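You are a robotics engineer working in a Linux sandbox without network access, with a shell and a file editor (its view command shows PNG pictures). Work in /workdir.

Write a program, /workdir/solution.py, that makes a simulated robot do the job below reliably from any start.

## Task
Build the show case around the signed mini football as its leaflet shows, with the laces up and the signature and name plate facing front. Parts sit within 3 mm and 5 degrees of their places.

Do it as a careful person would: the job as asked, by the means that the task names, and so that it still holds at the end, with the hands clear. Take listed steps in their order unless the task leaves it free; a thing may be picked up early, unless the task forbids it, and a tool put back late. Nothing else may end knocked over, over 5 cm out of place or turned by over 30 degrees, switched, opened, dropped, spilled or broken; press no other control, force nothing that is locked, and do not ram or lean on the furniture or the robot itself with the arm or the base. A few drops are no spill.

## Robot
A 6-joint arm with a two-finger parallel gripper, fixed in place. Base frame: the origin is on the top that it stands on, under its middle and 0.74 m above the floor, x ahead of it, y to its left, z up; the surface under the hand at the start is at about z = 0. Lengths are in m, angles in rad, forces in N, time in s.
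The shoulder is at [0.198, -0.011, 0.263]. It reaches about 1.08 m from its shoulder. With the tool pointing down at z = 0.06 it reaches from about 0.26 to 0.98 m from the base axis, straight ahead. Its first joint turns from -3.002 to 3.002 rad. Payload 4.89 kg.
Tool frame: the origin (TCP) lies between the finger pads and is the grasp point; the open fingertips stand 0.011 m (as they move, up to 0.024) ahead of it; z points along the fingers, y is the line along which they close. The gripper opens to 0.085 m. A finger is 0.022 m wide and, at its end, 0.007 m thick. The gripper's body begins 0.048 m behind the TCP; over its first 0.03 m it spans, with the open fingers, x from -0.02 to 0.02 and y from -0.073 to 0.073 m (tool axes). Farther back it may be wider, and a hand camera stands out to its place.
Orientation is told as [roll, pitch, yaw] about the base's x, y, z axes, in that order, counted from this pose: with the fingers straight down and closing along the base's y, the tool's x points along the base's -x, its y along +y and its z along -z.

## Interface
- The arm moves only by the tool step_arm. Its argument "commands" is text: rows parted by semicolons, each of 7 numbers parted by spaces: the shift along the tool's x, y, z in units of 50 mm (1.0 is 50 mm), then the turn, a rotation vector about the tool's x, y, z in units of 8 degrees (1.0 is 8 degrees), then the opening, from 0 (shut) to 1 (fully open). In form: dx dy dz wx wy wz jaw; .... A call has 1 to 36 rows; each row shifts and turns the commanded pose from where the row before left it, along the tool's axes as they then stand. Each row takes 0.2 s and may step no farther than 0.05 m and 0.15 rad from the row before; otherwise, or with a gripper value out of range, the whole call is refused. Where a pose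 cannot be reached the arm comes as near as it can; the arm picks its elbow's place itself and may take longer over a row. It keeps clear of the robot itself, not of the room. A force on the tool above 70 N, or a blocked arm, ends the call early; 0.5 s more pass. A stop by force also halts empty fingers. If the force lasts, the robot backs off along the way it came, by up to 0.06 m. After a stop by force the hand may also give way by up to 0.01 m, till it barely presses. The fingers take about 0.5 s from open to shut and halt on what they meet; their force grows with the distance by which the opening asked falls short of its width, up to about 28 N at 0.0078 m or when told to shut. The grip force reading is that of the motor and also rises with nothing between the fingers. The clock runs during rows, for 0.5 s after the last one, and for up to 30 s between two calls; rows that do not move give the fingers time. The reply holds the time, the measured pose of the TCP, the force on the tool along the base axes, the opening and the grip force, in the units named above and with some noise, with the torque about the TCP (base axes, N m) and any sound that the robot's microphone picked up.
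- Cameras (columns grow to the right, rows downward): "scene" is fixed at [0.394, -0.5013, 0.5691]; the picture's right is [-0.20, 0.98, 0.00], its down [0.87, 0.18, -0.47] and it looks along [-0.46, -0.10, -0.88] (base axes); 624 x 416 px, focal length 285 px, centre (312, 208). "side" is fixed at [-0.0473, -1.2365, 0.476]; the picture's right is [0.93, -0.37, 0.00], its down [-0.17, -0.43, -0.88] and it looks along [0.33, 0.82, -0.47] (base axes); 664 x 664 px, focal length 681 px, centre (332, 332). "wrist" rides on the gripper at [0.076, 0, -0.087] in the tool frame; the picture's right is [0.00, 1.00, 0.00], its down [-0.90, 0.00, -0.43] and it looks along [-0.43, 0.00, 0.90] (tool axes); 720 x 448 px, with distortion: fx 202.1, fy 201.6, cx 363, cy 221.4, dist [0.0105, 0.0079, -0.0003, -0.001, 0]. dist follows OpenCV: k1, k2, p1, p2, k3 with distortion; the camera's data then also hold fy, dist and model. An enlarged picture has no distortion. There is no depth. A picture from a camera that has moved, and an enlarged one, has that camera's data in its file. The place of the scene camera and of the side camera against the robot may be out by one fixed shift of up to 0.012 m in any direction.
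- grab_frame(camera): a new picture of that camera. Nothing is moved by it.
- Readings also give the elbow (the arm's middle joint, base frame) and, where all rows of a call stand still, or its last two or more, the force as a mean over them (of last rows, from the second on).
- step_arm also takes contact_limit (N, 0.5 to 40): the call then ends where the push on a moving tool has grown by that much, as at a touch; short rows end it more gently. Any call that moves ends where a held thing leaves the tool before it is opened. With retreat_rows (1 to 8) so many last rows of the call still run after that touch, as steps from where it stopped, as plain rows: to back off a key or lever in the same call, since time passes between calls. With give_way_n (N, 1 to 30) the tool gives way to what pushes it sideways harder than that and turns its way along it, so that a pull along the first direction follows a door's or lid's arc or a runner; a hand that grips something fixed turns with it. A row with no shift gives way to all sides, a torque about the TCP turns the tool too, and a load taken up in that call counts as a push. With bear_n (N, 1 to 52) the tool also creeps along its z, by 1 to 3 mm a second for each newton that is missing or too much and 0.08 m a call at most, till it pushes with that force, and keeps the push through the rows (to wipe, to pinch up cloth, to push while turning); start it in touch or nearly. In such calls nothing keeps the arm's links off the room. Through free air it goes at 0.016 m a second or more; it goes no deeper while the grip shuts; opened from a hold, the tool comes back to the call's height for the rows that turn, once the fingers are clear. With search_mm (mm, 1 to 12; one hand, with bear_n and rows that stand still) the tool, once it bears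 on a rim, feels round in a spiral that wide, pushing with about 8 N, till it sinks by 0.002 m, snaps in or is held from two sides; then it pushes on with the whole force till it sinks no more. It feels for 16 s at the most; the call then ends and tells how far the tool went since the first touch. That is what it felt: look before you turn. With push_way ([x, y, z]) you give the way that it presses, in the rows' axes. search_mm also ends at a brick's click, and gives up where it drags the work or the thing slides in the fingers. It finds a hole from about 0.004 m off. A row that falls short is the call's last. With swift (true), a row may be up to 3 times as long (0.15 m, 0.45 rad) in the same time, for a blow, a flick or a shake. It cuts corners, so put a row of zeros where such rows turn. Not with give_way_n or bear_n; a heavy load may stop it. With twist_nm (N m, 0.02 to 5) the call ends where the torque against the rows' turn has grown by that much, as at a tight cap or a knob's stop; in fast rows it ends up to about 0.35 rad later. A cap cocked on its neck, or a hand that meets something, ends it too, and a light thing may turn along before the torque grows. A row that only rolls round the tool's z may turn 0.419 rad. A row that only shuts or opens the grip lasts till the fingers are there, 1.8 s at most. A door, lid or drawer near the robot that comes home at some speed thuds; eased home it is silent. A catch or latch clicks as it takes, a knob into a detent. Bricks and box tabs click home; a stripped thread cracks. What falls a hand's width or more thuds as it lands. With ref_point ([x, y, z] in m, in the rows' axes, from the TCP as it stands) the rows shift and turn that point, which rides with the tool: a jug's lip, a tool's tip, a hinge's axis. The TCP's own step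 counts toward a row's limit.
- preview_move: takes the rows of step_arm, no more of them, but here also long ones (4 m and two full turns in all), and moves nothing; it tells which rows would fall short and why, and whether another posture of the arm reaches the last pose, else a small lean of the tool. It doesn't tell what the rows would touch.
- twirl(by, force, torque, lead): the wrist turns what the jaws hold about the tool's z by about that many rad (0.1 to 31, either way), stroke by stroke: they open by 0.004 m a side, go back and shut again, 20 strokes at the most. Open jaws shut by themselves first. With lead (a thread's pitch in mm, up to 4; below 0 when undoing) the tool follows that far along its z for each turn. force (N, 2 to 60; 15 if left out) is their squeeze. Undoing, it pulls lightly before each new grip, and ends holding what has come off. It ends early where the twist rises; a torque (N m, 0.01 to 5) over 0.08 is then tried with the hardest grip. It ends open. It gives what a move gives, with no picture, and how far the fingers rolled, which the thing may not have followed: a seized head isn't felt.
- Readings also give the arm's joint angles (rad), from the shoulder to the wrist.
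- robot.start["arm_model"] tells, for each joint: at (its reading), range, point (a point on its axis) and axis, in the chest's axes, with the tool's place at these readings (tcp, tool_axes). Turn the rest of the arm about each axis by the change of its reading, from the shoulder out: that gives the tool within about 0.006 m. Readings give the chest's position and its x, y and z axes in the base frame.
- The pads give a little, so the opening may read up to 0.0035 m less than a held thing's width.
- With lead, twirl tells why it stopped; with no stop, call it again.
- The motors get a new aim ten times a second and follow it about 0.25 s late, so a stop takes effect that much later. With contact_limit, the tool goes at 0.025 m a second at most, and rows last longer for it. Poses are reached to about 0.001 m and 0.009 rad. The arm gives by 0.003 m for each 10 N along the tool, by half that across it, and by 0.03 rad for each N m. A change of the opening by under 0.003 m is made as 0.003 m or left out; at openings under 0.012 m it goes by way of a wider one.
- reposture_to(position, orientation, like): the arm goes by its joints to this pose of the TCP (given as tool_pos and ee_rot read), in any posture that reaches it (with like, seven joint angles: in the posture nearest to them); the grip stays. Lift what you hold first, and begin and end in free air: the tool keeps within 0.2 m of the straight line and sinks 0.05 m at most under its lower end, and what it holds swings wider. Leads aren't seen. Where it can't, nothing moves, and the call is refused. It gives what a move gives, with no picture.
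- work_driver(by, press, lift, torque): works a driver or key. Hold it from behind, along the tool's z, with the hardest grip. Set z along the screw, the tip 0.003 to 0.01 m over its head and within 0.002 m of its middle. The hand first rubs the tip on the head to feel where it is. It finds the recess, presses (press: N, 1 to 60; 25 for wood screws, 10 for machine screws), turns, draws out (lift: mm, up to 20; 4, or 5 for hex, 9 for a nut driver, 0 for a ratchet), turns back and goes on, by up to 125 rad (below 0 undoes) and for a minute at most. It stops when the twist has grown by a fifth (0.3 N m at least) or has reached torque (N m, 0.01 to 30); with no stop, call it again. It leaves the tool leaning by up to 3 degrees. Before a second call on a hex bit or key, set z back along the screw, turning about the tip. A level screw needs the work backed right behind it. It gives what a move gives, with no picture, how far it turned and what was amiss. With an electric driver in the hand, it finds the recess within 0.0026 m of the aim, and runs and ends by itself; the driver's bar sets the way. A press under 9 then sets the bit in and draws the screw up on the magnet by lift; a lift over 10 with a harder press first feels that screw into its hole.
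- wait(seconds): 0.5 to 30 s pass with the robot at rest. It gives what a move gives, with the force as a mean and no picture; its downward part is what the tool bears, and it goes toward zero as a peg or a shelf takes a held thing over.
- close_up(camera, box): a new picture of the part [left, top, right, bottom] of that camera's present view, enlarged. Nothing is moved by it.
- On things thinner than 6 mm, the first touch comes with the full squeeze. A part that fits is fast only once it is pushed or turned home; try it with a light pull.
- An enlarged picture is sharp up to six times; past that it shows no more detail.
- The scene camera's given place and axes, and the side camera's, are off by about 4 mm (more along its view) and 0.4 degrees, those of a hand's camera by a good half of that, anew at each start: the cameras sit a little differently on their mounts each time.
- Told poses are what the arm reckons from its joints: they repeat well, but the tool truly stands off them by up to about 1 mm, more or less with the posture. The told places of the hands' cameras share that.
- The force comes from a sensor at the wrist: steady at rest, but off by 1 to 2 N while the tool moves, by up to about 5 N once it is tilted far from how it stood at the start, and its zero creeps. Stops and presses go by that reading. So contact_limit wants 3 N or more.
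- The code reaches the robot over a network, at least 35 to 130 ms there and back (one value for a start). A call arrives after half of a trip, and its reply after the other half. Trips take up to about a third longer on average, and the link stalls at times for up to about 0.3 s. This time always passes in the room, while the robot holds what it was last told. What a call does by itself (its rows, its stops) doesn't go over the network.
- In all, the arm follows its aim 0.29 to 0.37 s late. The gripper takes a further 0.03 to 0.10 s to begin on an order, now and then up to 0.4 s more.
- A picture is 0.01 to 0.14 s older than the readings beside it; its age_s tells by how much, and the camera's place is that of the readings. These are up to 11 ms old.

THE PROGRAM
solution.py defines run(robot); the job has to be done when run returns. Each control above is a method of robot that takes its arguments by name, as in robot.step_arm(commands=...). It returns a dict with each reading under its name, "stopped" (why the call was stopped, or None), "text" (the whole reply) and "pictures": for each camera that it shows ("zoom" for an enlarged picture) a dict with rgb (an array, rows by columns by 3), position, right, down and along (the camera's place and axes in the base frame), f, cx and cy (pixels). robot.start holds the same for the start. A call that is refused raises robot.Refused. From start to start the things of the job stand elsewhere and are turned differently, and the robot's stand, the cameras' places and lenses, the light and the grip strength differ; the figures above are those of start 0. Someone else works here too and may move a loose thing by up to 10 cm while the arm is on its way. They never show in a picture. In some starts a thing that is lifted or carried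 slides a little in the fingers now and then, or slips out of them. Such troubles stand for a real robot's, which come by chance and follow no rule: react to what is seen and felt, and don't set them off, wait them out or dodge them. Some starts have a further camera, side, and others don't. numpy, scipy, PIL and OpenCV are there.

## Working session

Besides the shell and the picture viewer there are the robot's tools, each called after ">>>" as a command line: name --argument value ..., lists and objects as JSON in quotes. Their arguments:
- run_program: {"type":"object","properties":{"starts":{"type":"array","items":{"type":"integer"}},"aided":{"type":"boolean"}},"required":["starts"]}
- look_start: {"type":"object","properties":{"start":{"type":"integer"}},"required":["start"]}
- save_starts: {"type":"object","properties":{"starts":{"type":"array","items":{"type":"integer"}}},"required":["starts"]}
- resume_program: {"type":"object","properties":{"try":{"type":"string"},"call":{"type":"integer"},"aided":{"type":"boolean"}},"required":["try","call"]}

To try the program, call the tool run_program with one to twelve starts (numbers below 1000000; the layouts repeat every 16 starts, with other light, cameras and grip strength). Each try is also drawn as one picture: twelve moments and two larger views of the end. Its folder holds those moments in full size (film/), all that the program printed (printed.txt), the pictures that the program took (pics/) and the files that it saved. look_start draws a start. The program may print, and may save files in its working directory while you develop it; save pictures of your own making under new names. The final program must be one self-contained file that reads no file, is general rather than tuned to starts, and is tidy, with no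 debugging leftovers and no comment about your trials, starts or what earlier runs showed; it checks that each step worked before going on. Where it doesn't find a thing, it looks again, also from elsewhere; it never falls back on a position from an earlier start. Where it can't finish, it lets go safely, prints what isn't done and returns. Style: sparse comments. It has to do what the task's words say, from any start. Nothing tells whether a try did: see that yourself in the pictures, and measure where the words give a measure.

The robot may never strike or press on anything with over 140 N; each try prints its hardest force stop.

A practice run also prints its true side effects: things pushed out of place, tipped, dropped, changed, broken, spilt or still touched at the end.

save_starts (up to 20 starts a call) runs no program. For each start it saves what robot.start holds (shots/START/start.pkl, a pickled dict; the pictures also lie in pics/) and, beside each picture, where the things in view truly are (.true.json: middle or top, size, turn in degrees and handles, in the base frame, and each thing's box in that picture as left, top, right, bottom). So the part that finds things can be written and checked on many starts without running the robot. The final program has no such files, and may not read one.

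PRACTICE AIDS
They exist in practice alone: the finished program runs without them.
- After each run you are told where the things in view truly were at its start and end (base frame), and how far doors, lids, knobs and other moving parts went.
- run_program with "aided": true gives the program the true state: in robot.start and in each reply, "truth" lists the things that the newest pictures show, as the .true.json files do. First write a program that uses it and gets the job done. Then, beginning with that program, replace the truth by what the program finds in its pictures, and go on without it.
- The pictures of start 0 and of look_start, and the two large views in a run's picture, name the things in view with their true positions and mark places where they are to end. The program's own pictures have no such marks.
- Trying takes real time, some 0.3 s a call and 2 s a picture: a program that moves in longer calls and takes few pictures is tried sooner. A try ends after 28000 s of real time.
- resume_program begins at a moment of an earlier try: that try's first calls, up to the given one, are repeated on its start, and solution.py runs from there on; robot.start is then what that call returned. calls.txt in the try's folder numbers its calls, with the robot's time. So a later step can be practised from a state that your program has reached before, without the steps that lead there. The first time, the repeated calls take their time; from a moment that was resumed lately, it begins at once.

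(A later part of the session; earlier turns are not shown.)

View /workdir/pics/m.png

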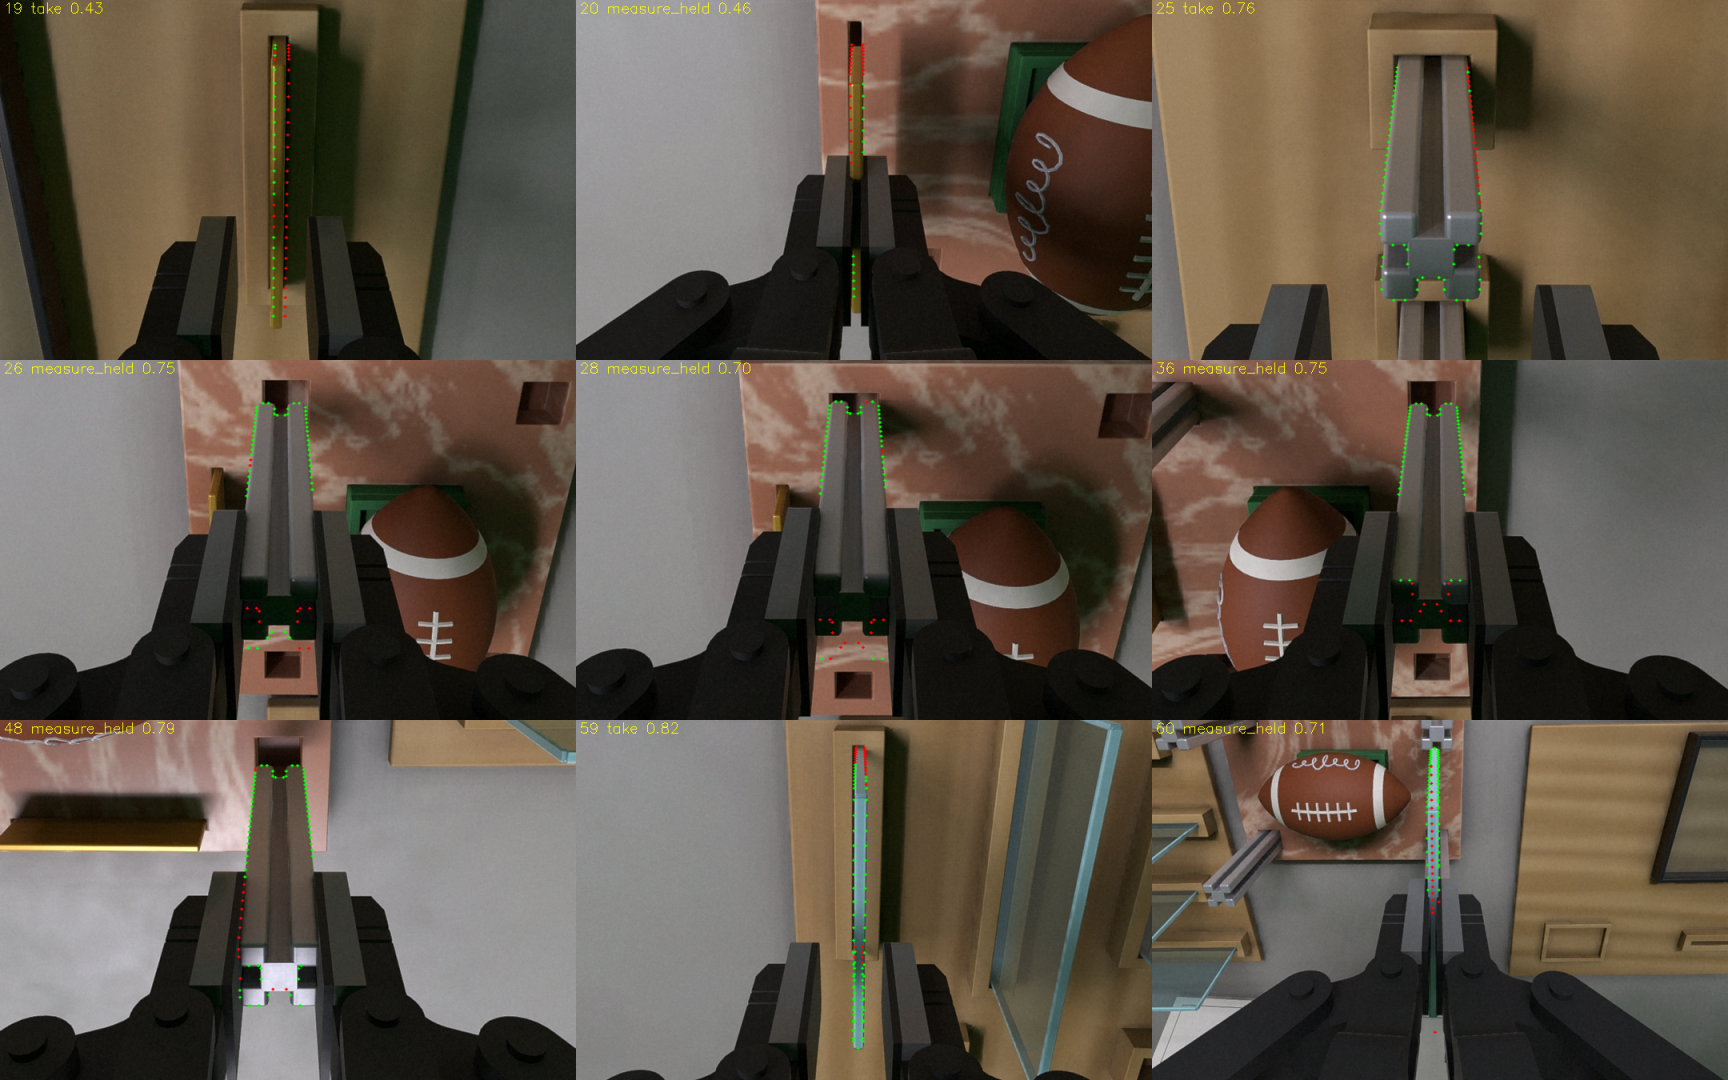

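```bash
cd /workdir && ls -la . src runs && cat mk.sh && cat src/a_geo.py src/b_shapes.py
```

```text
.:
total 144
drwxr-xr-x  8 agent agent  4096 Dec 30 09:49 .
drwxr-xr-x 22 root  root   4096 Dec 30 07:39 ..
-rw-r--r--  1 agent agent  3974 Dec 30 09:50 dev_hook.py
-rw-r--r--  1 agent agent  1002 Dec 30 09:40 dev_truth.py
-rw-r--r--  1 agent agent  1473 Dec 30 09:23 dv.py
-rw-r--r--  1 agent agent  2646 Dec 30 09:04 lib0.py
-rw-r--r--  1 agent agent  1755 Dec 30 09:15 meas.py
-rw-r--r--  1 agent agent  2806 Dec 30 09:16 meas_base.py
-rwxr-xr-x  1 agent agent   160 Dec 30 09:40 mk.sh
-rw-r--r--  1 agent agent   534 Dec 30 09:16 mo.py
-rw-r--r--  1 agent agent   584 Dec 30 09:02 mont.py
-rw-r--r--  1 agent agent  1113 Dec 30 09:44 ov.py
drwxr-xr-x  2 agent agent  4096 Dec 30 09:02 pics
-rw-r--r--  1 agent agent  1311 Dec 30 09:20 reach_an.py
drwxr-xr-x 13 agent agent  4096 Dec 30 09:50 runs
drwxr-xr-x 18 agent agent  4096 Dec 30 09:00 shots
-rw-r--r--  1 agent agent 41997 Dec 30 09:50 solution.py
drwxr-xr-x  2 agent agent  4096 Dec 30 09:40 src
drwxr-xr-x  3 agent agent  4096 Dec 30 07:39 start0
-rw-r--r--  1 agent agent  1040 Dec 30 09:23 t1.py
-rw-r--r--  1 agent agent  1677 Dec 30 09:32 t2.py
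-rw-r--r--  1 agent agent  1567 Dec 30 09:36 t3.py
-rw-r--r--  1 agent agent  1292 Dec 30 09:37 t4.py
-rw-r--r--  1 agent agent   714 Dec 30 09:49 t5.py
-rw-r--r--  1 agent agent   665 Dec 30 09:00 tools_list.py
drwxr-xr-x  2 agent agent  4096 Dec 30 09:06 v4

runs:
total 52
drwxr-xr-x 13 agent agent 4096 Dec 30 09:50 .
drwxr-xr-x  8 agent agent 4096 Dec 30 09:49 ..
drwxr-xr-x  4 agent agent 4096 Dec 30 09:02 002_start0
drwxr-xr-x  4 agent agent 4096 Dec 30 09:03 003_start9
drwxr-xr-x  4 agent agent 4096 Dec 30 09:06 004_start0
drwxr-xr-x  4 agent agent 4096 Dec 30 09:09 005_start0
drwxr-xr-x  4 agent agent 4096 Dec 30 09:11 006_start0
drwxr-xr-x  4 agent agent 4096 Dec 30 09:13 007_start0
drwxr-xr-x  4 agent agent 4096 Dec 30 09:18 008_start6
drwxr-xr-x  4 agent agent 4096 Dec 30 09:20 009_start6
drwxr-xr-x  4 agent agent 4096 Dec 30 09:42 010_start0
drwxr-xr-x  4 agent agent 4096 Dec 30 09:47 011_start0
drwxr-xr-x  4 agent agent 4096 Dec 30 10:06 012_start0

src:
total 56
drwxr-xr-x 2 agent agent 4096 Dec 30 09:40 .
drwxr-xr-x 8 agent agent 4096 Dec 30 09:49 ..
-rw-r--r-- 1 agent agent 3208 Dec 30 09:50 a_geo.py
-rw-r--r-- 1 agent agent 6229 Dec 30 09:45 b_shapes.py
-rw-r--r-- 1 agent agent 7345 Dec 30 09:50 c_fit.py
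-rw-r--r-- 1 agent agent 6492 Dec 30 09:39 d_arm.py
-rw-r--r-- 1 agent agent 4334 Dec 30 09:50 e_eyes.py
-rw-r--r-- 1 agent agent 9413 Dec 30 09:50 g_job.py
#!/bin/bash
# mk.sh [extra files]: builds solution.py
cd /workdir && cat src/[a-z]_*.py "$@" > solution.py && python3 -c "import solution" && wc -l solution.py
"""Builds the football show case in the order of its leaflet.

Every part is found by its colour, then measured by fitting its edges in enlarged pictures of
the hand camera. Held parts are measured again over their places, felt in, and checked afterwards.
"""
import copy
import itertools
import math

import cv2
import numpy as np
from scipy.ndimage import gaussian_filter1d
from scipy.optimize import least_squares
from scipy.spatial.transform import Rotation

MM = 1e-3
X, Y, Z = np.eye(3)


class Trouble(Exception):
    """A step did not work."""


# ---------------------------------------------------------------- poses (4 x 4 matrices)

def pose(at=(0, 0, 0), turn=(0, 0, 0)):
    T = np.eye(4)
    T[:3, :3] = Rotation.from_rotvec(turn).as_matrix()
    T[:3, 3] = at
    return T


def flat(x, y, z, yaw=0.0):
    return pose((x, y, z), yaw * Z)


def inv(T):
    return np.linalg.inv(T)


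def apply(T, points):
    return np.asarray(points) @ T[:3, :3].T + T[:3, 3]


def shifted(T, by):
    return pose(by) @ T


def turn_of(T):
    return Rotation.from_matrix(T[:3, :3]).as_rotvec()


def gap(A, B):
    """Distance and angle between two poses."""
    D = inv(A) @ B
    return np.linalg.norm(D[:3, 3]), np.linalg.norm(turn_of(D))


def yaw_of(T):
    return math.atan2(T[1, 0] - T[0, 1], T[0, 0] + T[1, 1])


def wrap(angle):
    return (angle + math.pi) % math.tau - math.pi


def unit(v):
    return v / (np.linalg.norm(v, axis=-1, keepdims=True) + 1e-12)


def dot(a, b):
    return (a * b).sum(-1)


def ramp(v, low, high):
    return np.clip((v - low) / (high - low), 0, 1)


def signs(n):
    return np.array(list(itertools.product((-1.0, 1.0), repeat=n)))


def box(centre, half):
    """A box given in millimetres, as (pose, half sizes)."""
    return pose(np.array(centre) * MM), np.array(half) * MM


def moved(T, boxes):
    return [(T @ B, half) for B, half in boxes]


def corners(boxes):
    return np.vstack([apply(B, signs(3) * half) for B, half in boxes])


def inside(points, boxes, margin=0.0):
    hit = np.zeros(len(points), bool)
    for B, half in boxes:
        hit |= (np.abs(apply(inv(B), points)) < half + margin).all(1)
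    return hit


def hidden(points, eye, boxes):
    """Which points a box hides from the eye."""
    hit = np.zeros(len(points), bool)
    for B, half in boxes:
        local = inv(B)
        p = apply(local, points)
        ray = apply(local, eye) - p + 1e-12
        a, b = (-half - p) / ray, (half - p) / ray
        enter, leave = np.minimum(a, b).max(1), np.maximum(a, b).min(1)
        hit |= (enter < leave) & (leave > 0) & (enter < 1)
    return hit


def clearance(first, second):
    """A lower bound on the distance between two sets of boxes; below zero they overlap."""
    least = math.inf
    for (A, a), (B, b) in itertools.product(first, second):
        apart = B[:3, 3] - A[:3, 3]
        if np.linalg.norm(apart) - np.linalg.norm(a) - np.linalg.norm(b) < least:
            u, v = A[:3, :3].T, B[:3, :3].T
            axes = unit(np.vstack([u, v, np.cross(u[:, None], v).reshape(9, 3) + 1e-6 * Z]))
            least = min(least, (np.abs(axes @ apart) - np.abs(axes @ u.T) @ a - np.abs(axes @ v.T) @ b).max())
    return least


# ---------------------------------------------------------------- colours (of white-balanced pixels)

def hues(rgb):
    r, g, b = np.moveaxis(rgb + 6.0, -1, 0)
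    return np.log(r / g), np.log(b / g), (r + g + b) / 3


def salmon(rgb):
    red, blue, light = hues(rgb)
    return ramp(red, .06, .14) * ramp(red, .75, .6) * ramp(blue + .5 * red, -.26, -.16) * ramp(light, 40, 60)


def green(rgb):
    red, blue, light = hues(rgb)
    return ramp(red, -.3, -.55) * ramp(blue, -.2, -.4) * ramp(light, 20, 35)


def leather(rgb):
    red, blue, light = hues(rgb)
    return ramp(red, .28, .42) * ramp(blue, -.05, -.15)


def gold(rgb):
    red, blue, light = hues(rgb)
    return ramp(blue, -.7, -.9) * ramp(red, 0, .12) * ramp(light, 30, 45)


def metal(rgb):
    red, blue, light = hues(rgb)
    return ramp(np.hypot(red, blue), .32, .2) * ramp(light, 30, 50)


def cyan(rgb):
    red, blue, light = hues(rgb)
    return ramp(red, -.1, -.22) * ramp(blue, -.2, -.08) * ramp(light, 55, 85)


def black(rgb):
    red, blue, light = hues(rgb)
    return ramp(light, 75, 50) * ramp(np.hypot(red, blue), .6, .35)


def wood(rgb):
    red, blue, light = hues(rgb)
    return ramp(red, .05, .13) * ramp(red, .5, .4) * ramp(blue + .5 * red, -.2, -.3) * ramp(light, 45, 65)


# ---------------------------------------------------------------- the parts

HALF_TURN = [np.eye(4), pose(turn=math.pi * Z)]
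QUARTER_TURNS = [pose(turn=k * math.pi / 2 * Z) for k in range(4)]


class Shape:
    """A part made of boxes with rounded edges, less some cut-out boxes; the origin is its middle.

    `grips` are (turn about z, width, height of the fingertips, depth between the pads) in millimetres,
    `holder` is the box that it first stands in, and `turns` are the turns that leave it looking the same.
    """

    def __init__(self, name, colour, boxes, cuts=(), bulk=None, clear=False, bevel=0.7, piece=3.0,
                 grips=(), holder=(), turns=HALF_TURN):
        self.name, self.colour, self.bevel = name, colour, bevel * MM
        self.grips, self.holder, self.turns = grips, list(holder), turns
        self.bulk = bulk or boxes
        self.opaque = [] if clear else boxes
        self.half = np.abs(corners(self.bulk)).max(0)
        pieces = []
        for (B, half), axis, side in itertools.product([*boxes, *cuts], range(3), signs(2)):
            along, u, v = np.roll(np.eye(3), -axis, 0)
            length = 2 * half[axis] - 2 * self.bevel - 0.6 * MM
            if length < 1.5 * MM:
                continue
            n = math.ceil(length / piece / MM)
            steps = ((np.arange(n) + .5) / n - .5) * length
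            points = B[:3, 3] + half * (side[0] * u + side[1] * v) + steps[:, None] * along
            around = [points + 0.1 * MM * (a * u + b * v) for a, b in signs(2)]
            solid = np.array([inside(q, boxes) & ~inside(q, cuts) for q in around])
            for k in np.flatnonzero(solid.sum(0) == 1):
                a, b = signs(2)[solid[:, k].argmax()]
                pieces.append([points[k], along * length / n / 2, -a * u, -b * v])
        self.pieces = np.array(pieces)

    def outline(self, eye):
        """Pieces of the edges seen against what lies behind them: middles, half lengths, outward normals."""
        points, along, n1, n2 = np.moveaxis(self.pieces, 1, 0)
        sight = unit(eye - points)
        out = unit(np.cross(along, sight))
        out *= np.sign(dot(out, n1 + n2))[:, None]
        keep = (dot(n1, sight) * dot(n2, sight) < 0) & ~hidden(points + 0.3 * MM * out, eye, self.opaque)
        return (points + self.bevel * (out - n1 - n2))[keep], along[keep], out[keep]


class Ball(Shape):
    @staticmethod
    def radius(x):
        return 26.7 * MM * (1 - (x / (47.5 * MM)) ** 2) ** 0.77

    def outline(self, eye):
        x = np.tile(np.linspace(-45, 45, 31) * MM, 2)
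        r = self.radius(x)
        slope = (self.radius(x + 1e-5) - r) / 1e-5
        reach = (r + slope * (eye[0] - x)) / math.hypot(eye[1], eye[2])
        angle = math.atan2(eye[2], eye[1]) + np.repeat([-1, 1], 31) * np.arccos(np.clip(reach, -1, 1))
        points = np.c_[x, r * np.cos(angle), r * np.sin(angle)]
        out = unit(np.c_[-slope, np.cos(angle), np.sin(angle)])
        keep = np.abs(reach) < 1
        return points[keep], (unit(np.cross(out, eye - points)) * MM)[keep], out[keep]


def pane(name, half):
    return Shape(name, cyan, [box((0, 0, 0), (half, 1.5, 37))], [box((0, 0, 0), (half - 1.2, 1.5, 35.8))],
                 clear=True, bevel=0.4, piece=4, grips=[(0, 3, 15, 22)], holder=[box((0, 0, -30), (half + 7, 8, 7))])


CASE_Y, POST_X, POST_Y, SLOT_Y = 9.8, 62.05, 45.05, -60.4
BOARD = Shape("board", wood, [box((0, 0, 0), (130, 115, 4.5))], piece=10)
BASE = Shape("base", salmon, [box((0, 0, 0), (80.15, 72.15, 11))],
             [box((i * POST_X, CASE_Y + j * POST_Y, 4), (7.85, 7.85, 7)) for i, j in signs(2)]
             + [box((0, CASE_Y, 9), (29.15, 21.4, 2)), box((0, SLOT_Y, 7), (35.6, 2.05, 4))],
             piece=4, turns=[np.eye(4)])
CRADLE = Shape("cradle", green, [box((0, 0, 0), (28.4, 21, 8))], [box((0, 0, 4), (24.4, 17, 4))],
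               grips=[(0, 42, -1.5, 9.5), (90, 57, -1.5, 9.5)])
BALL = Ball("football", leather, [box((0, 0, 0), half) for half in ((46, 8, 8), (33, 17, 17), (22, 26, 12), (22, 12, 26))],
            grips=[(0, 52, -12, 24)], holder=[box((0, 0, -22), (29, 22, 4))], turns=[np.eye(4)])
PLATE = Shape("name plate", gold, [box((0, 0, 0), (35, 1.5, 13))], bevel=0.5,
              grips=[(0, 3, 0, 13)], holder=[box((0, 0, -9), (42, 8, 4))], turns=[np.eye(4)])
POST = Shape("post", metal, [box((i * 4.8, j * 4.8, 0), (2.7, 2.7, 44.5)) for i, j in signs(2)]
             + [box((0, 0, 0), (3.5, 3.5, 44.5))], bulk=[box((0, 0, 0), (7.5, 7.5, 44.5))],
             grips=[(0, 15, 20, 24), (90, 15, 20, 24)], holder=[box((0, 0, -37.5), (14, 14, 7))], turns=QUARTER_TURNS)
SHORT_PANE, LONG_PANE = pane("short pane", 40.5), pane("long pane", 57.5)
LID = Shape("lid", black, [box((0, 0, -9.7), (74.3, 57.3, 6.3))], [box((0, 0, -9.7), (71.3, 54.3, 6.3))],
            bulk=[box((0, 0, -9.7), (74.3, 57.3, 6.3)), box((0, 0, 6), (11.5, 11.5, 10))], clear=True, piece=5,
            grips=[(0, 23, 2, 14), (90, 23, 2, 14)])
```

```bash
cd /workdir && cat src/c_fit.py src/d_arm.py
```

```text
# ---------------------------------------------------------------- pictures and edge fitting

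class View:
    """A picture without distortion; `cover` holds the boxes that may stand in front of things."""

    def __init__(self, picture, gains=1.0, mount=np.eye(4), cover=()):
        self.rgb = (picture["rgb"] * gains).astype(np.float32)
        self.f, self.centre = picture["f"], np.array([picture["cx"], picture["cy"]])
        self.told = np.eye(4)
        axes = np.c_[picture["right"], picture["down"], picture["along"]]
        self.told[:3, :3] = Rotation.from_matrix(axes).as_matrix()
        self.told[:3, 3] = picture["position"]
        self.frame, self.cover = self.told @ mount, list(cover)

    @property
    def eye(self):
        return self.frame[:3, 3]

    def behind(self, boxes):
        view = copy.copy(self)
        view.cover = self.cover + boxes
        return view

    def project(self, points):
        local = apply(inv(self.frame), points)
        return self.centre + self.f * local[..., :2] / np.maximum(local[..., 2:], 1e-3)

    def shows(self, points, margin=3):
        uv = self.project(points)
        framed = ((uv > margin) & (uv < np.array(self.rgb.shape[1::-1]) - 1 - margin)).all(-1)
        return framed & ~hidden(points, self.eye, self.cover)

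    def sample(self, uv, image=None):
        image = self.rgb if image is None else image
        grid = uv.reshape(len(uv), -1, 2).astype(np.float32)
        return cv2.remap(image, grid, None, cv2.INTER_LINEAR).reshape(*uv.shape[:-1], *image.shape[2:])


class Edges:
    """How strongly a view shows a part's edge, at steps across each piece of its expected outline."""

    STEPS = 24

    def __init__(self, shape, T, view, reach):
        points, along, out = shape.outline(apply(inv(T), view.eye))
        points, along, out = apply(T, points), along @ T[:3, :3].T, out @ T[:3, :3].T
        keep = view.shows(points + along) & view.shows(points - along) & view.shows(points + 0.7 * MM * out)
        self.points, along, self.out = points[keep], along[keep], out[keep]
        self.view, self.count = view, int(keep.sum())
        if not self.count:
            return
        uv = view.project(self.points)
        lengthwise = view.project(self.points + along) - uv
        across = (view.project(self.points + 1e-4 * self.out) - uv) / 1e-4
        way = unit(lengthwise)
        across -= way * dot(across, way)[:, None]
        pixel = 1 / np.median(np.linalg.norm(across, axis=1))
        self.step = (reach + 3 * pixel) / self.STEPS
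        self.offsets = np.arange(-self.STEPS, self.STEPS + 1) * self.step
        grid = (uv[:, None, None] + self.offsets[:, None, None] * across[:, None, None]
                + np.linspace(-.9, .9, 7)[:, None] * lengthwise[:, None, None])
        colours = view.sample(grid).mean(2)
        blur = max(0.6 * pixel / self.step, 0.7)
        slope = np.linalg.norm(gaussian_filter1d(colours, blur, axis=1, order=1, mode="nearest"), axis=2)
        self.contrast = slope * max(1.5 * blur, pixel / self.step) * 2.5
        like = shape.colour(colours)
        back = np.clip(np.arange(len(self.offsets)) - round(max(1.8 * pixel / self.step, 1)), 0, None)
        faint = 5 + 0.25 * colours.mean(2)
        self.strength = self.contrast / (self.contrast + faint) * (0.15 + 0.85 * like[:, back])
        self.pixel = pixel
        self.weight = np.clip(np.linalg.norm(lengthwise, axis=1) * pixel / MM, 0.1, 1)

    def jacobian(self, frame):
        """Outward shift of each piece for small shifts and turns in the given frame."""
        points, out = apply(inv(frame), self.points), self.out @ frame[:3, :3]
        return np.c_[out, np.cross(points, out)]

    def peaks(self, spread):
        """Offset and strength of the likeliest edge across each piece."""
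        c = self.contrast
        top = (c[:, 1:-1] >= c[:, :-2]) & (c[:, 1:-1] > c[:, 2:])
        odds = self.strength[:, 1:-1] ** 2 * top * np.exp(-0.5 * (self.offsets[1:-1] / spread) ** 2)
        rows, k = np.arange(self.count), odds.argmax(1) + 1
        a, b, d = c[rows, k - 1], c[rows, k], c[rows, k + 1]
        fine = np.clip(0.5 * (a - d) / np.minimum(a - 2 * b + d, -1e-6), -.5, .5)
        return self.offsets[k] + fine * self.step, self.strength[rows, k] * (odds.max(1) > 0)


FINE, ROUGH = (2, 1.2, 0.7, 0.6), (3, 2, 1.5, 1.3)


def nudged(T, frame, by):
    return frame @ pose(by[:3], by[3:]) @ inv(frame) @ T


def sweep(shape, T, views, frame, spans):
    """The best pose on a grid over the given spans of the frame's six freedoms."""
    ends = apply(inv(frame) @ T, signs(3) * shape.half)
    size = np.r_[1, 1, 1, [np.linalg.norm(np.cross(ends, axis), axis=1).max() for axis in (X, Y, Z)]]
    reach = float(np.linalg.norm(spans * size))
    seen = [e for e in (Edges(shape, T, v, reach) for v in views) if e.count]
    if not seen:
        return T
    jacobians = [e.jacobian(frame) for e in seen]
    lever = np.percentile(np.abs(np.vstack(jacobians)), 90, axis=0)
    counts = np.minimum(np.ceil(spans * lever / max(0.5 * MM, reach / 20)), 12).astype(int)
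    grid = np.array(list(itertools.product(*(np.linspace(-s, s, 2 * n + 1) if n else [0.0]
                                             for s, n in zip(spans, counts)))), np.float32)
    score = np.zeros(len(grid))
    for e, J in zip(seen, jacobians):
        strength = gaussian_filter1d(e.strength * e.weight[:, None], 0.6, axis=1)
        for row, j in zip(strength, J / e.step):
            score += row[np.clip(np.rint(grid @ j).astype(int) + e.STEPS, 0, 2 * e.STEPS)]
    score *= 1 - 0.05 * ((grid / (spans + 1e-9)) ** 2).sum(1)
    return nudged(T, frame, grid[score.argmax()].astype(float))


def robust_step(J, offsets, weights, prior, drift, scale):
    """Least squares step that plays down outliers and is drawn back to the prior."""
    step = np.zeros(J.shape[1])
    for _ in range(6):
        w = weights / (1 + ((offsets - J @ step) / scale) ** 2) ** 2 / (0.3 * MM) ** 2
        normal = J.T @ (J * w[:, None]) + np.diag(prior ** -2.0)
        step = np.linalg.solve(normal, J.T @ (w * offsets) - drift / prior ** 2)
    return step


def fit(shape, T, views, prior, spans=None, frame=None, reaches=FINE):
    """Fits a part's pose to its edges. Gives the pose and the share of its outline that was found."""
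    frame, prior, start = T if frame is None else frame, np.array(prior), T
    if spans is not None:
        T = sweep(shape, T, views, frame, np.array(spans))
    share = 0.0
    for reach in np.array(reaches) * MM:
        seen = [e for e in (Edges(shape, T, v, reach) for v in views) if e.count]
        if sum(e.count for e in seen) < 8:
            return T, 0.0
        pixel = np.mean([e.pixel for e in seen])
        offsets, strength = np.hstack([e.peaks(max(0.6 * reach, pixel)) for e in seen])
        J, weight = np.vstack([e.jacobian(frame) for e in seen]), np.hstack([e.weight for e in seen])
        drift = inv(frame) @ T @ inv(start) @ frame
        step = robust_step(J, offsets, strength * weight, prior, np.r_[drift[:3, 3], turn_of(drift)],
                           max(0.6 * reach, pixel))
        T = nudged(T, frame, step)
        found = np.abs(offsets - J @ step) < max(0.6 * reach, 0.8 * pixel)
        share = np.average(found * ramp(strength, 0.1, 0.35), weights=weight)
    return T, float(share)


# ---------------------------------------------------------------- the arm

DOWN = np.diag([-1.0, 1.0, -1.0, 1.0])
SHOULDER = np.array([0.06, 0.0, 0.263])
FULL_OPENING = 0.085
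TRAVEL_Z = 0.21


def fingertip(width):
    """How far the fingertips stand ahead of the TCP."""
    return math.sqrt(0.0575 ** 2 - (width / 2 - 0.0057) ** 2) - 0.033


def fingers(width):
    tip, inner = fingertip(width) / MM, width / 2 / MM
    steps = ((0, 6, 11, 9), (6, 14, 11, 14), (14, 26, 12, 21), (26, 45, 14, 32), (45, 72, 20, 45))
    return [box((0, side * (inner + thick / 2), tip - (low + high) / 2), (broad, thick / 2, (high - low) / 2))
            for side in (-1, 1) for low, high, broad, thick in steps]


PALM = [box((0, 0, -63), (20, 73, 15))]
WRIST = [box((0, 0, -140), (45, 60, 62)), box((78, 0, -98), (26, 26, 26))]


def joints(T):
    """The first and the last joint's angles at a tool pose, and how far the arm is from folding up."""
    wrist = T[:3, 3] - 0.2421 * T[:3, 2] - SHOULDER
    radius = math.hypot(wrist[0], wrist[1])
    pan = math.atan2(wrist[1], wrist[0]) - math.asin(min(1, 0.1333 / radius))
    ahead = np.array([math.cos(pan), math.sin(pan), 0])
    link = unit(np.cross(np.cross(Z, ahead), T[:3, 2]))
    roll = math.atan2(T[:3, 2] @ np.cross(link, T[:3, 0]), link @ T[:3, 0])
    wrist = wrist + 0.0997 * link
    return pan, roll, min(math.hypot(wrist @ ahead, wrist[2]) - 0.155, radius - 0.2)


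def within_limits(T):
    pan, roll, room = joints(T)
    return abs(roll) < 3.0 and room > 0


def swing(A, B):
    """The turn about the vertical from one tool pose to another that keeps the last joint in its range."""
    (pan_a, roll_a, _), (pan_b, roll_b, _) = joints(A), joints(B)
    return wrap(pan_b - pan_a) - (roll_b - roll_a)


def line(A, B, step, turn):
    """Poses from A to B, at most a step and a turn apart."""
    about = swing(A, B)
    rest = turn_of(inv(A) @ pose(turn=-about * Z) @ B)
    way = B[:3, 3] - A[:3, 3]
    n = max(1, math.ceil(max(np.linalg.norm(way) / step, (abs(about) + np.linalg.norm(rest)) / turn)))
    poses = []
    for s in np.arange(1, n + 1) / n:
        T = pose(turn=s * about * Z) @ A @ pose(turn=s * rest)
        T[:3, 3] = A[:3, 3] + s * way
        poses.append(T)
    return poses


def route(A, B):
    """Waypoints from A to B over everything on the table; the hand turns only well away from the robot."""
    ends = []
    for T in (A, B):
        up = shifted(T, max(0.0, TRAVEL_Z - T[2, 3]) * Z)
        out = (up[:3, 3] - SHOULDER) * (1, 1, 0)
        ends.append([up, shifted(up, max(0.0, 0.36 - np.linalg.norm(out)) * unit(out))])
    if gap(A, B)[1] < 0.05 and gap(A, B)[0] < 0.15:
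        return [ends[0][0], ends[1][0], B]
    return [*ends[0], *ends[1][::-1], B]


class Arm:
    def __init__(self, robot):
        self.robot, self.jaw = robot, 1.0
        self.dice = np.random.default_rng(0)
        self.read(robot.start)

    def read(self, reply):
        self.pose = pose(reply["tool_pos"], Rotation.from_euler("xyz", reply["ee_rot"]).as_rotvec()) @ DOWN
        self.force, self.width = np.array(reply["ft_force"]), reply["grip_width"]

    def rows(self, waypoints, step, turn):
        rows, here = [], self.pose
        for goal in waypoints:
            if max(gap(here, goal)) > 1e-5:
                for T in line(here, goal, step, turn):
                    move = inv(here) @ T
                    rows.append([*move[:3, 3] / 0.05, *turn_of(move) / math.radians(8), self.jaw])
                    here = T
        return rows

    @staticmethod
    def text(rows):
        return "; ".join(" ".join(f"{v:.5f}" for v in row) for row in rows)

    def can_follow(self, waypoints):
        rows = self.rows(waypoints, 0.5, 0.8)
        try:
            return not rows or "every row is in reach" in self.robot.preview_move(commands=self.text(rows))["text"]
        except self.robot.Refused:
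            return False

    def follow(self, waypoints, step=0.04, rest=1, **limits):
        """Moves through the waypoints and gives the reason if the arm was stopped."""
        rows = self.rows(waypoints, step, 0.14) + [[0] * 6 + [self.jaw]] * rest
        for k in range(0, len(rows), 36):
            reply = self.robot.step_arm(commands=self.text(rows[k:k + 36]), **limits)
            self.read(reply)
            if reply["stopped"]:
                return reply["stopped"]
        return None

    def go(self, *waypoints, step=0.04):
        stopped = self.follow(waypoints, step, rest=2)
        if stopped or gap(self.pose, waypoints[-1])[0] > 6 * MM:
            raise Trouble(f"the arm did not get there ({stopped or 'out of reach'})")

    def travel(self, goal):
        self.go(*route(self.pose, goal))

    def grip(self, width):
        self.jaw = float(np.clip(width / FULL_OPENING, 0, 1))
        self.follow([], rest=3)

    def settle(self, goal, points, tolerance):
        """Comes to the goal again and again until the given tool points are right, seen from above.

        The motors take no change under about a millimetre, so each approach ends a little differently.
        """
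        wanted, turns, shifts = apply(goal, points), 0, 0
        for attempt in range(24):
            off = (apply(self.pose, points) - wanted) * (1, 1, 0)
            tilt = turn_of(goal @ inv(self.pose))
            slack = 1 + attempt / 16
            if np.linalg.norm(off, axis=1).max() < tolerance * slack and np.linalg.norm(tilt) < 6e-3:
                return
            aim, kick = self.pose.copy(), np.zeros(3)
            if np.linalg.norm(tilt) > 16 * tolerance * slack:
                turns, shifts = turns + 1, 0
                aim[:3, :3] = pose(turn=tilt / min(turns, 2))[:3, :3] @ aim[:3, :3]
                kick = 0.02 * unit(self.dice.normal(size=3))
            shifts += 1
            aim = shifted(aim, (wanted - apply(aim, points)).mean(0) / min(shifts, 2))
            away = 2.5 * MM * unit(self.dice.normal(size=3) * (1, 1, 0)) + 1.5 * MM * Z
            self.follow([shifted(aim @ pose(turn=kick), away), aim])

    def feel_down(self, distance, limit):
        """Goes down in short steps; tells whether something bore the hand up before the distance was done."""
        unloaded, steps = self.force[2], max(1, math.ceil(distance / (1.3 * MM)))
        for _ in range(steps):
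            self.follow([shifted(self.pose, -distance / steps * Z)], rest=0)
            if self.force[2] - unloaded > limit:
                return True
        return False
```

```bash
cd /workdir && cat src/e_eyes.py src/g_job.py
```

```text
# ---------------------------------------------------------------- the hand camera

class Camera:
    def __init__(self, robot, arm):
        self.robot, self.arm = robot, arm
        picture = robot.start["pictures"]["wrist"]
        self.size = np.array(picture["rgb"].shape[1::-1])
        self.focal = np.array([picture["f"], picture.get("fy", picture["f"])])
        self.centre = np.array([picture["cx"], picture["cy"]])
        self.distortion = picture.get("dist", [0, 0])[:2]
        self.on_tool = inv(arm.pose) @ View(picture).told
        self.mount, self.gains = np.eye(4), np.ones(3)

    def pixels(self, T, points):
        local = apply(inv(T @ self.on_tool), points)
        ray = local[:, :2] / np.maximum(local[:, 2:], 0.02)
        square = np.minimum(dot(ray, ray), 5)[:, None]
        return self.centre + self.focal * ray * (1 + self.distortion[0] * square + self.distortion[1] * square ** 2)

    def would_show(self, T, points):
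        uv = self.pixels(T, points)
        blocked = hidden(points, (T @ self.on_tool)[:3, 3], moved(T, fingers(self.arm.width) + PALM))
        return ((uv > 4) & (uv < self.size - 4)).all(1) & ~blocked

    def shoot(self, points):
        """An enlarged picture of the given points."""
        uv = self.pixels(self.arm.pose, points)
        low, high = np.clip(uv.min(0) - 4, 0, self.size), np.clip(uv.max(0) + 4, 0, self.size)
        half = self.size / 2 * np.clip(((high - low) / self.size).max(), 1 / 6, 1)
        middle = np.clip((low + high) / 2, half, self.size - half)
        reply = self.robot.close_up(camera="wrist", box=[int(v) for v in (*middle - half, *middle + half)])
        hand = moved(self.arm.pose, fingers(self.arm.width) + PALM)
        return View(reply["pictures"]["zoom"], self.gains, self.mount, hand)

    def look_from(self, eye, points, facing=None):
        """Takes the camera to about the given place, turned as little as may be, and shoots the points."""
        options = []
        outward = unit((eye - SHOULDER) * (1, 1, 0))
        for turn, out in itertools.product(np.radians(np.arange(0, 360, 15)), (0, 0.04, 0.08, 0.14, 0.2)):
            T = pose(turn=(yaw_of(self.arm.pose @ DOWN) + turn) * Z) @ DOWN
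            T = shifted(T, eye + out * outward - (T @ self.on_tool)[:3, 3])
            if within_limits(T) and T[0, 3] < 0.5:
                turned = abs(swing(self.arm.pose, T)) if facing is None else 4 * abs(wrap(yaw_of(T @ DOWN) - facing))
                options.append((turned + 30 * out - 40 * self.would_show(T, points).mean(), T))
        for _, T in sorted(options, key=lambda option: option[0])[:20]:
            waypoints = route(self.arm.pose, T)
            if self.arm.can_follow(waypoints):
                self.arm.go(*waypoints)
                return self.shoot(points)
        raise Trouble("no place to look from")

    def balance(self, view):
        """Sets the colour gains so that the table, the commonest dull colour, is a middle grey."""
        colours = cv2.blur(view.rgb / self.gains.astype(np.float32), (5, 5))[::4, ::4].reshape(-1, 3)
        red, blue, light = hues(colours)
        tint, centre = np.c_[red, blue], np.zeros(2)
        for width in (0.3, 0.2, 0.12, 0.08):
            near = (np.linalg.norm(tint - centre, axis=1) < width) & (light > np.percentile(light, 35))
            if near.sum() < 50:
                return
            centre = np.median(tint[near], axis=0)
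        gains = 125 / np.median(colours[near], axis=0)
        view.rgb *= (gains / self.gains).astype(np.float32)
        self.gains = gains

    def calibrate(self, T, poses, views):
        """Finds how the camera really sits from poses of one level thing; gives that thing's true pose."""
        noise = np.r_[[0.3 * MM] * 3, 0.0015, 0.0015, 0.0005]
        prior = np.r_[[3 * MM] * 3, [0.003] * 3, 1, 1, 1e-5, 0.002, 0.002, 1]

        def misfit(p):
            mount, thing = pose(p[:3], p[3:6]), T @ pose(p[6:9], p[9:])
            errors = [inv(thing) @ view.told @ mount @ inv(view.frame) @ P for P, view in zip(poses, views)]
            return np.hstack([np.r_[E[:3, 3], turn_of(E)] / noise for E in errors] + [p / prior])

        p = least_squares(misfit, np.zeros(12), loss="soft_l1", f_scale=2, x_scale=MM).x
        self.mount = pose(p[:3], p[3:6])
        return T @ pose(p[6:9], p[9:])


# ---------------------------------------------------------------- the job

class Step:
    """A part's place on the base, and how far it goes in after passing the rim (millimetres)."""

    def __init__(self, shape, at, entry, play, yaw=0):
        self.shape, self.entry, self.play = shape, entry * MM, play * MM
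        self.place = flat(*np.array(at) * MM, math.radians(yaw))


STEPS = [Step(CRADLE, (0, CASE_Y, 14), 5, 0.5),
         Step(BALL, (0, CASE_Y, 43.4), 4, 1.0),
         Step(PLATE, (0, SLOT_Y, 16), 8, 0.6),
         *(Step(POST, (i * POST_X, CASE_Y + j * POST_Y, 40.5), 15, 0.4) for i, j in signs(2)),
         *(Step(SHORT_PANE, (i * POST_X, CASE_Y, 48), 74, 0.6, yaw=90) for i in (-1, 1)),
         *(Step(LONG_PANE, (0, CASE_Y + j * POST_Y, 48), 74, 0.6) for j in (1, -1)),
         Step(LID, (0, CASE_Y, 91.5), 9, 1.2)]
TABLE = [box((0, 0, -50), (2000, 2000, 50))]
LEANS = np.radians([0, 12, -12, 24, -24, 36, -36])


class Part:
    def __init__(self, shape, T):
        self.shape, self.pose, self.built_in = shape, T, False
        self.holder = moved(flat(*T[:3, 3], yaw_of(T)), shape.holder)

    def boxes(self):
        return moved(self.pose, self.shape.bulk)

    def outer(self, margin):
        return apply(self.pose, signs(3) * (self.shape.half + margin))


class Job:
    def __init__(self, robot):
        self.arm = Arm(robot)
        self.camera = Camera(robot, self.arm)
        self.parts, self.base, self.done = [], None, 0

    def obstacles(self, part):
        return [b for p in self.parts for b in p.holder + (p.boxes() if p is not part else [])]

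    def cover(self, part):
        return [b for p in self.parts for b in p.holder + (moved(p.pose, p.shape.opaque) if p is not part else [])]

    def measure(self, part, views, *args, **options):
        cover = self.cover(part)
        return fit(part.shape, part.pose, [v.behind(cover) for v in views], *args, **options)

    def look_at(self, part, side, height=0.3, margin=12 * MM):
        """A view of the part with the camera off to one side of it."""
        return self.camera.look_from(np.r_[(part.pose[:3, 3] + side)[:2], height], part.outer(margin))

    def calibrate(self):
        base, views, poses = self.base, [], []
        first = yaw_of(self.arm.pose @ DOWN)
        for k, height in enumerate((0.3, 0.3, 0.22, 0.3, 0.22, 0.22)):
            yaw = first + k * math.tau / 6
            eye = apply(flat(*base.pose[:2, 3], 0, yaw), (-0.04, 0.08 * (-1) ** k, height))
            view = self.camera.look_from(eye, base.outer(12 * MM), yaw)
            T, share = self.measure(base, [view], [.01, .01, .004, .01, .01, .1], [.006, .006, .004, 0, 0, .04])
            if share < 0.6:
                raise Trouble("the base is not where it was")
            views.append(view)
            poses.append(T)
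            base.pose = flat(*T[:2, 3], BASE.half[2], yaw_of(T))
        base.pose = self.camera.calibrate(base.pose, poses, views)

    def inspect(self, part):
        """Measures a loose part from its sides; gives the views."""
        across = unit(part.pose[:3, 1] * (1, 1, 0))
        sides = sorted((0.13 * across, -0.13 * across),
                       key=lambda side: np.linalg.norm(part.pose[:3, 3] + side - self.arm.pose[:3, 3]))
        views = [self.look_at(part, side) for side in sides]
        prior = [.01, .01, .0003, .03, .005, .1] if part.holder else [.01, .01, .005, .2, .2, .1]
        part.pose, share = self.measure(part, views, prior, [.004, .004, 0, .03, 0, .06], reaches=ROUGH)
        if share < 0.45:
            raise Trouble(f"the {part.shape.name} is not where it was")
        return views

    def grasps(self, part, step):
        """Ways to take a part and put it in, the best first: (tool pose on the part, width, place)."""
        shape, others, options = part.shape, self.obstacles(part) + TABLE, []
        for (turn, width, tip, bite), flip, lean in itertools.product(shape.grips, (0, 180), LEANS):
            depth = (bite / 2 - 11 * abs(math.sin(lean))) / math.cos(lean) * MM - fingertip(width * MM)
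            grasp = flat(0, 0, (tip + bite / 2) * MM, math.radians(turn + flip)) @ DOWN @ pose(turn=lean * Y)
            grasp = grasp @ pose(depth * Z)
            hand = fingers(width * MM + 12 * MM) + PALM + WRIST
            take = part.pose @ grasp
            if not within_limits(take):
                continue
            room = clearance(moved(take, hand), others)
            for S in shape.turns:
                put = self.base.pose @ step.place @ S @ grasp
                if within_limits(put):
                    least = min(room, clearance(moved(put, hand), others), 4 * MM)
                    turning = abs(swing(self.arm.pose, take)) + abs(swing(take, put))
                    if least > 0:
                        options.append((4 * abs(lean) + 0.1 * turning - least / MM, grasp, width * MM, step.place @ S))
        return [option[1:] for option in sorted(options, key=lambda option: option[0])]

    def choose_grasp(self, part, step):
        for grasp, width, place in self.grasps(part, step)[:30]:
            take, put = part.pose @ grasp, self.base.pose @ place @ grasp
            if self.arm.can_follow(route(self.arm.pose, take) + route(take, put)):
                return grasp, width, place
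        raise Trouble(f"no way to grip the {part.shape.name}")

    def take(self, part, step):
        """Grips and lifts a part; gives its pose in the hand and its place on the base."""
        arm = self.arm
        views = self.inspect(part)
        grasp, width, place = self.choose_grasp(part, step)
        arm.jaw = (width + 12 * MM) / FULL_OPENING
        above = (max(part.outer(0)[:, 2]) - min(corners(moved(part.pose @ grasp, fingers(width)))[:, 2]) + 15 * MM) * Z
        arm.travel(shifted(part.pose @ grasp, above))
        view = self.camera.shoot(part.outer(4 * MM))
        part.pose, share = self.measure(part, [view], [.002, .002, .0005, .01, .005, .02])
        if share < 0.4:
            raise Trouble(f"the {part.shape.name} is not where it was")
        if arm.follow([part.pose @ grasp], step=5 * MM, rest=2, contact_limit=6):
            raise Trouble(f"the fingers met something at the {part.shape.name}")
        arm.grip(0)
        if abs(arm.width - width + 1.5 * MM) > 3 * MM:
            raise Trouble(f"the fingers missed the {part.shape.name}")
        slip = inv(arm.pose) @ part.pose @ grasp
        held = pose(slip[:3, 3] * (1, 0, 1), turn_of(slip) * Y) @ inv(grasp)
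        arm.go(shifted(arm.pose, 25 * MM * Z), step=8 * MM)
        return held, place

    def measure_held(self, part, held):
        part.pose = self.arm.pose @ held
        view = self.camera.shoot(part.outer(8 * MM))
        pads = self.arm.pose @ pose((fingertip(self.arm.width) - 8 * MM) * Z)
        T, share = self.measure(part, [view], [.0004, .001, .004, .02, .05, .02], [0, .001, .009, 0, .08, 0], pads)
        if share < 0.3:
            raise Trouble(f"the {part.shape.name} is not in the hand")
        part.pose = T
        return inv(self.arm.pose) @ T

    def measure_base(self):
        view = self.camera.shoot(self.base.outer(3 * MM))
        T, share = self.measure(self.base, [view], [.003, .003, .0002, 1e-4, 1e-4, .02])
        if share < 0.4:
            raise Trouble("the base is not where it was")
        self.base.pose = T

    def put(self, part, step, held, place):
        arm = self.arm

        def over(height):
            return shifted(self.base.pose @ place, (step.entry + height) * Z) @ inv(held)

        arm.travel(over(20 * MM))
        for attempt in range(6):
            held = self.measure_held(part, held)
            self.measure_base()
            feet = apply(held, np.c_[signs(2), -np.ones(4)] * part.shape.half)
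            arm.follow([over(4 * MM)], step=4 * MM, contact_limit=4)
            arm.settle(over(4 * MM), feet, 0.45 * step.play)
            blocked = arm.feel_down(7 * MM, 2.5)
            if not blocked and step.entry > 10 * MM:
                blocked = arm.follow([shifted(arm.pose, (7 * MM - step.entry) * Z)], step=2.5 * MM, contact_limit=4)
            if not blocked:
                arm.feel_down(14 * MM, 3)
            short = (arm.pose @ held)[2, 3] - (self.base.pose @ place)[2, 3]
            if short < 2.5 * MM:
                break
            arm.go(shifted(arm.pose, max(step.entry + 8 * MM - short, 5 * MM) * Z), step=8 * MM)
        else:
            raise Trouble(f"the {part.shape.name} does not go in")
        part.pose, part.built_in = arm.pose @ held, True
        print("seated", part.shape.name, show(inv(self.base.pose) @ part.pose), arm.force)
        arm.grip(arm.width + 10 * MM)
        arm.go(shifted(arm.pose, 35 * MM * Z), step=10 * MM)
        self.measure_base()
        view = self.camera.shoot(part.outer(3 * MM))
        part.pose, share = self.measure(part, [view], [.002, .002, .001, .02, .02, .03])
        print("left", part.shape.name, show(inv(self.base.pose) @ part.pose), share)

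    def build(self):
        self.survey()
        for step in STEPS:
            loose = [p for p in self.parts if p.shape is step.shape and not p.built_in]
            part = min(loose, key=lambda p: gap(p.pose, self.base.pose)[0])
            self.put(part, step, *self.take(part, step))
            self.done += 1
        self.arm.go(shifted(self.arm.pose, 0.1 * Z))


def run(robot):
    Job(robot).build()
```

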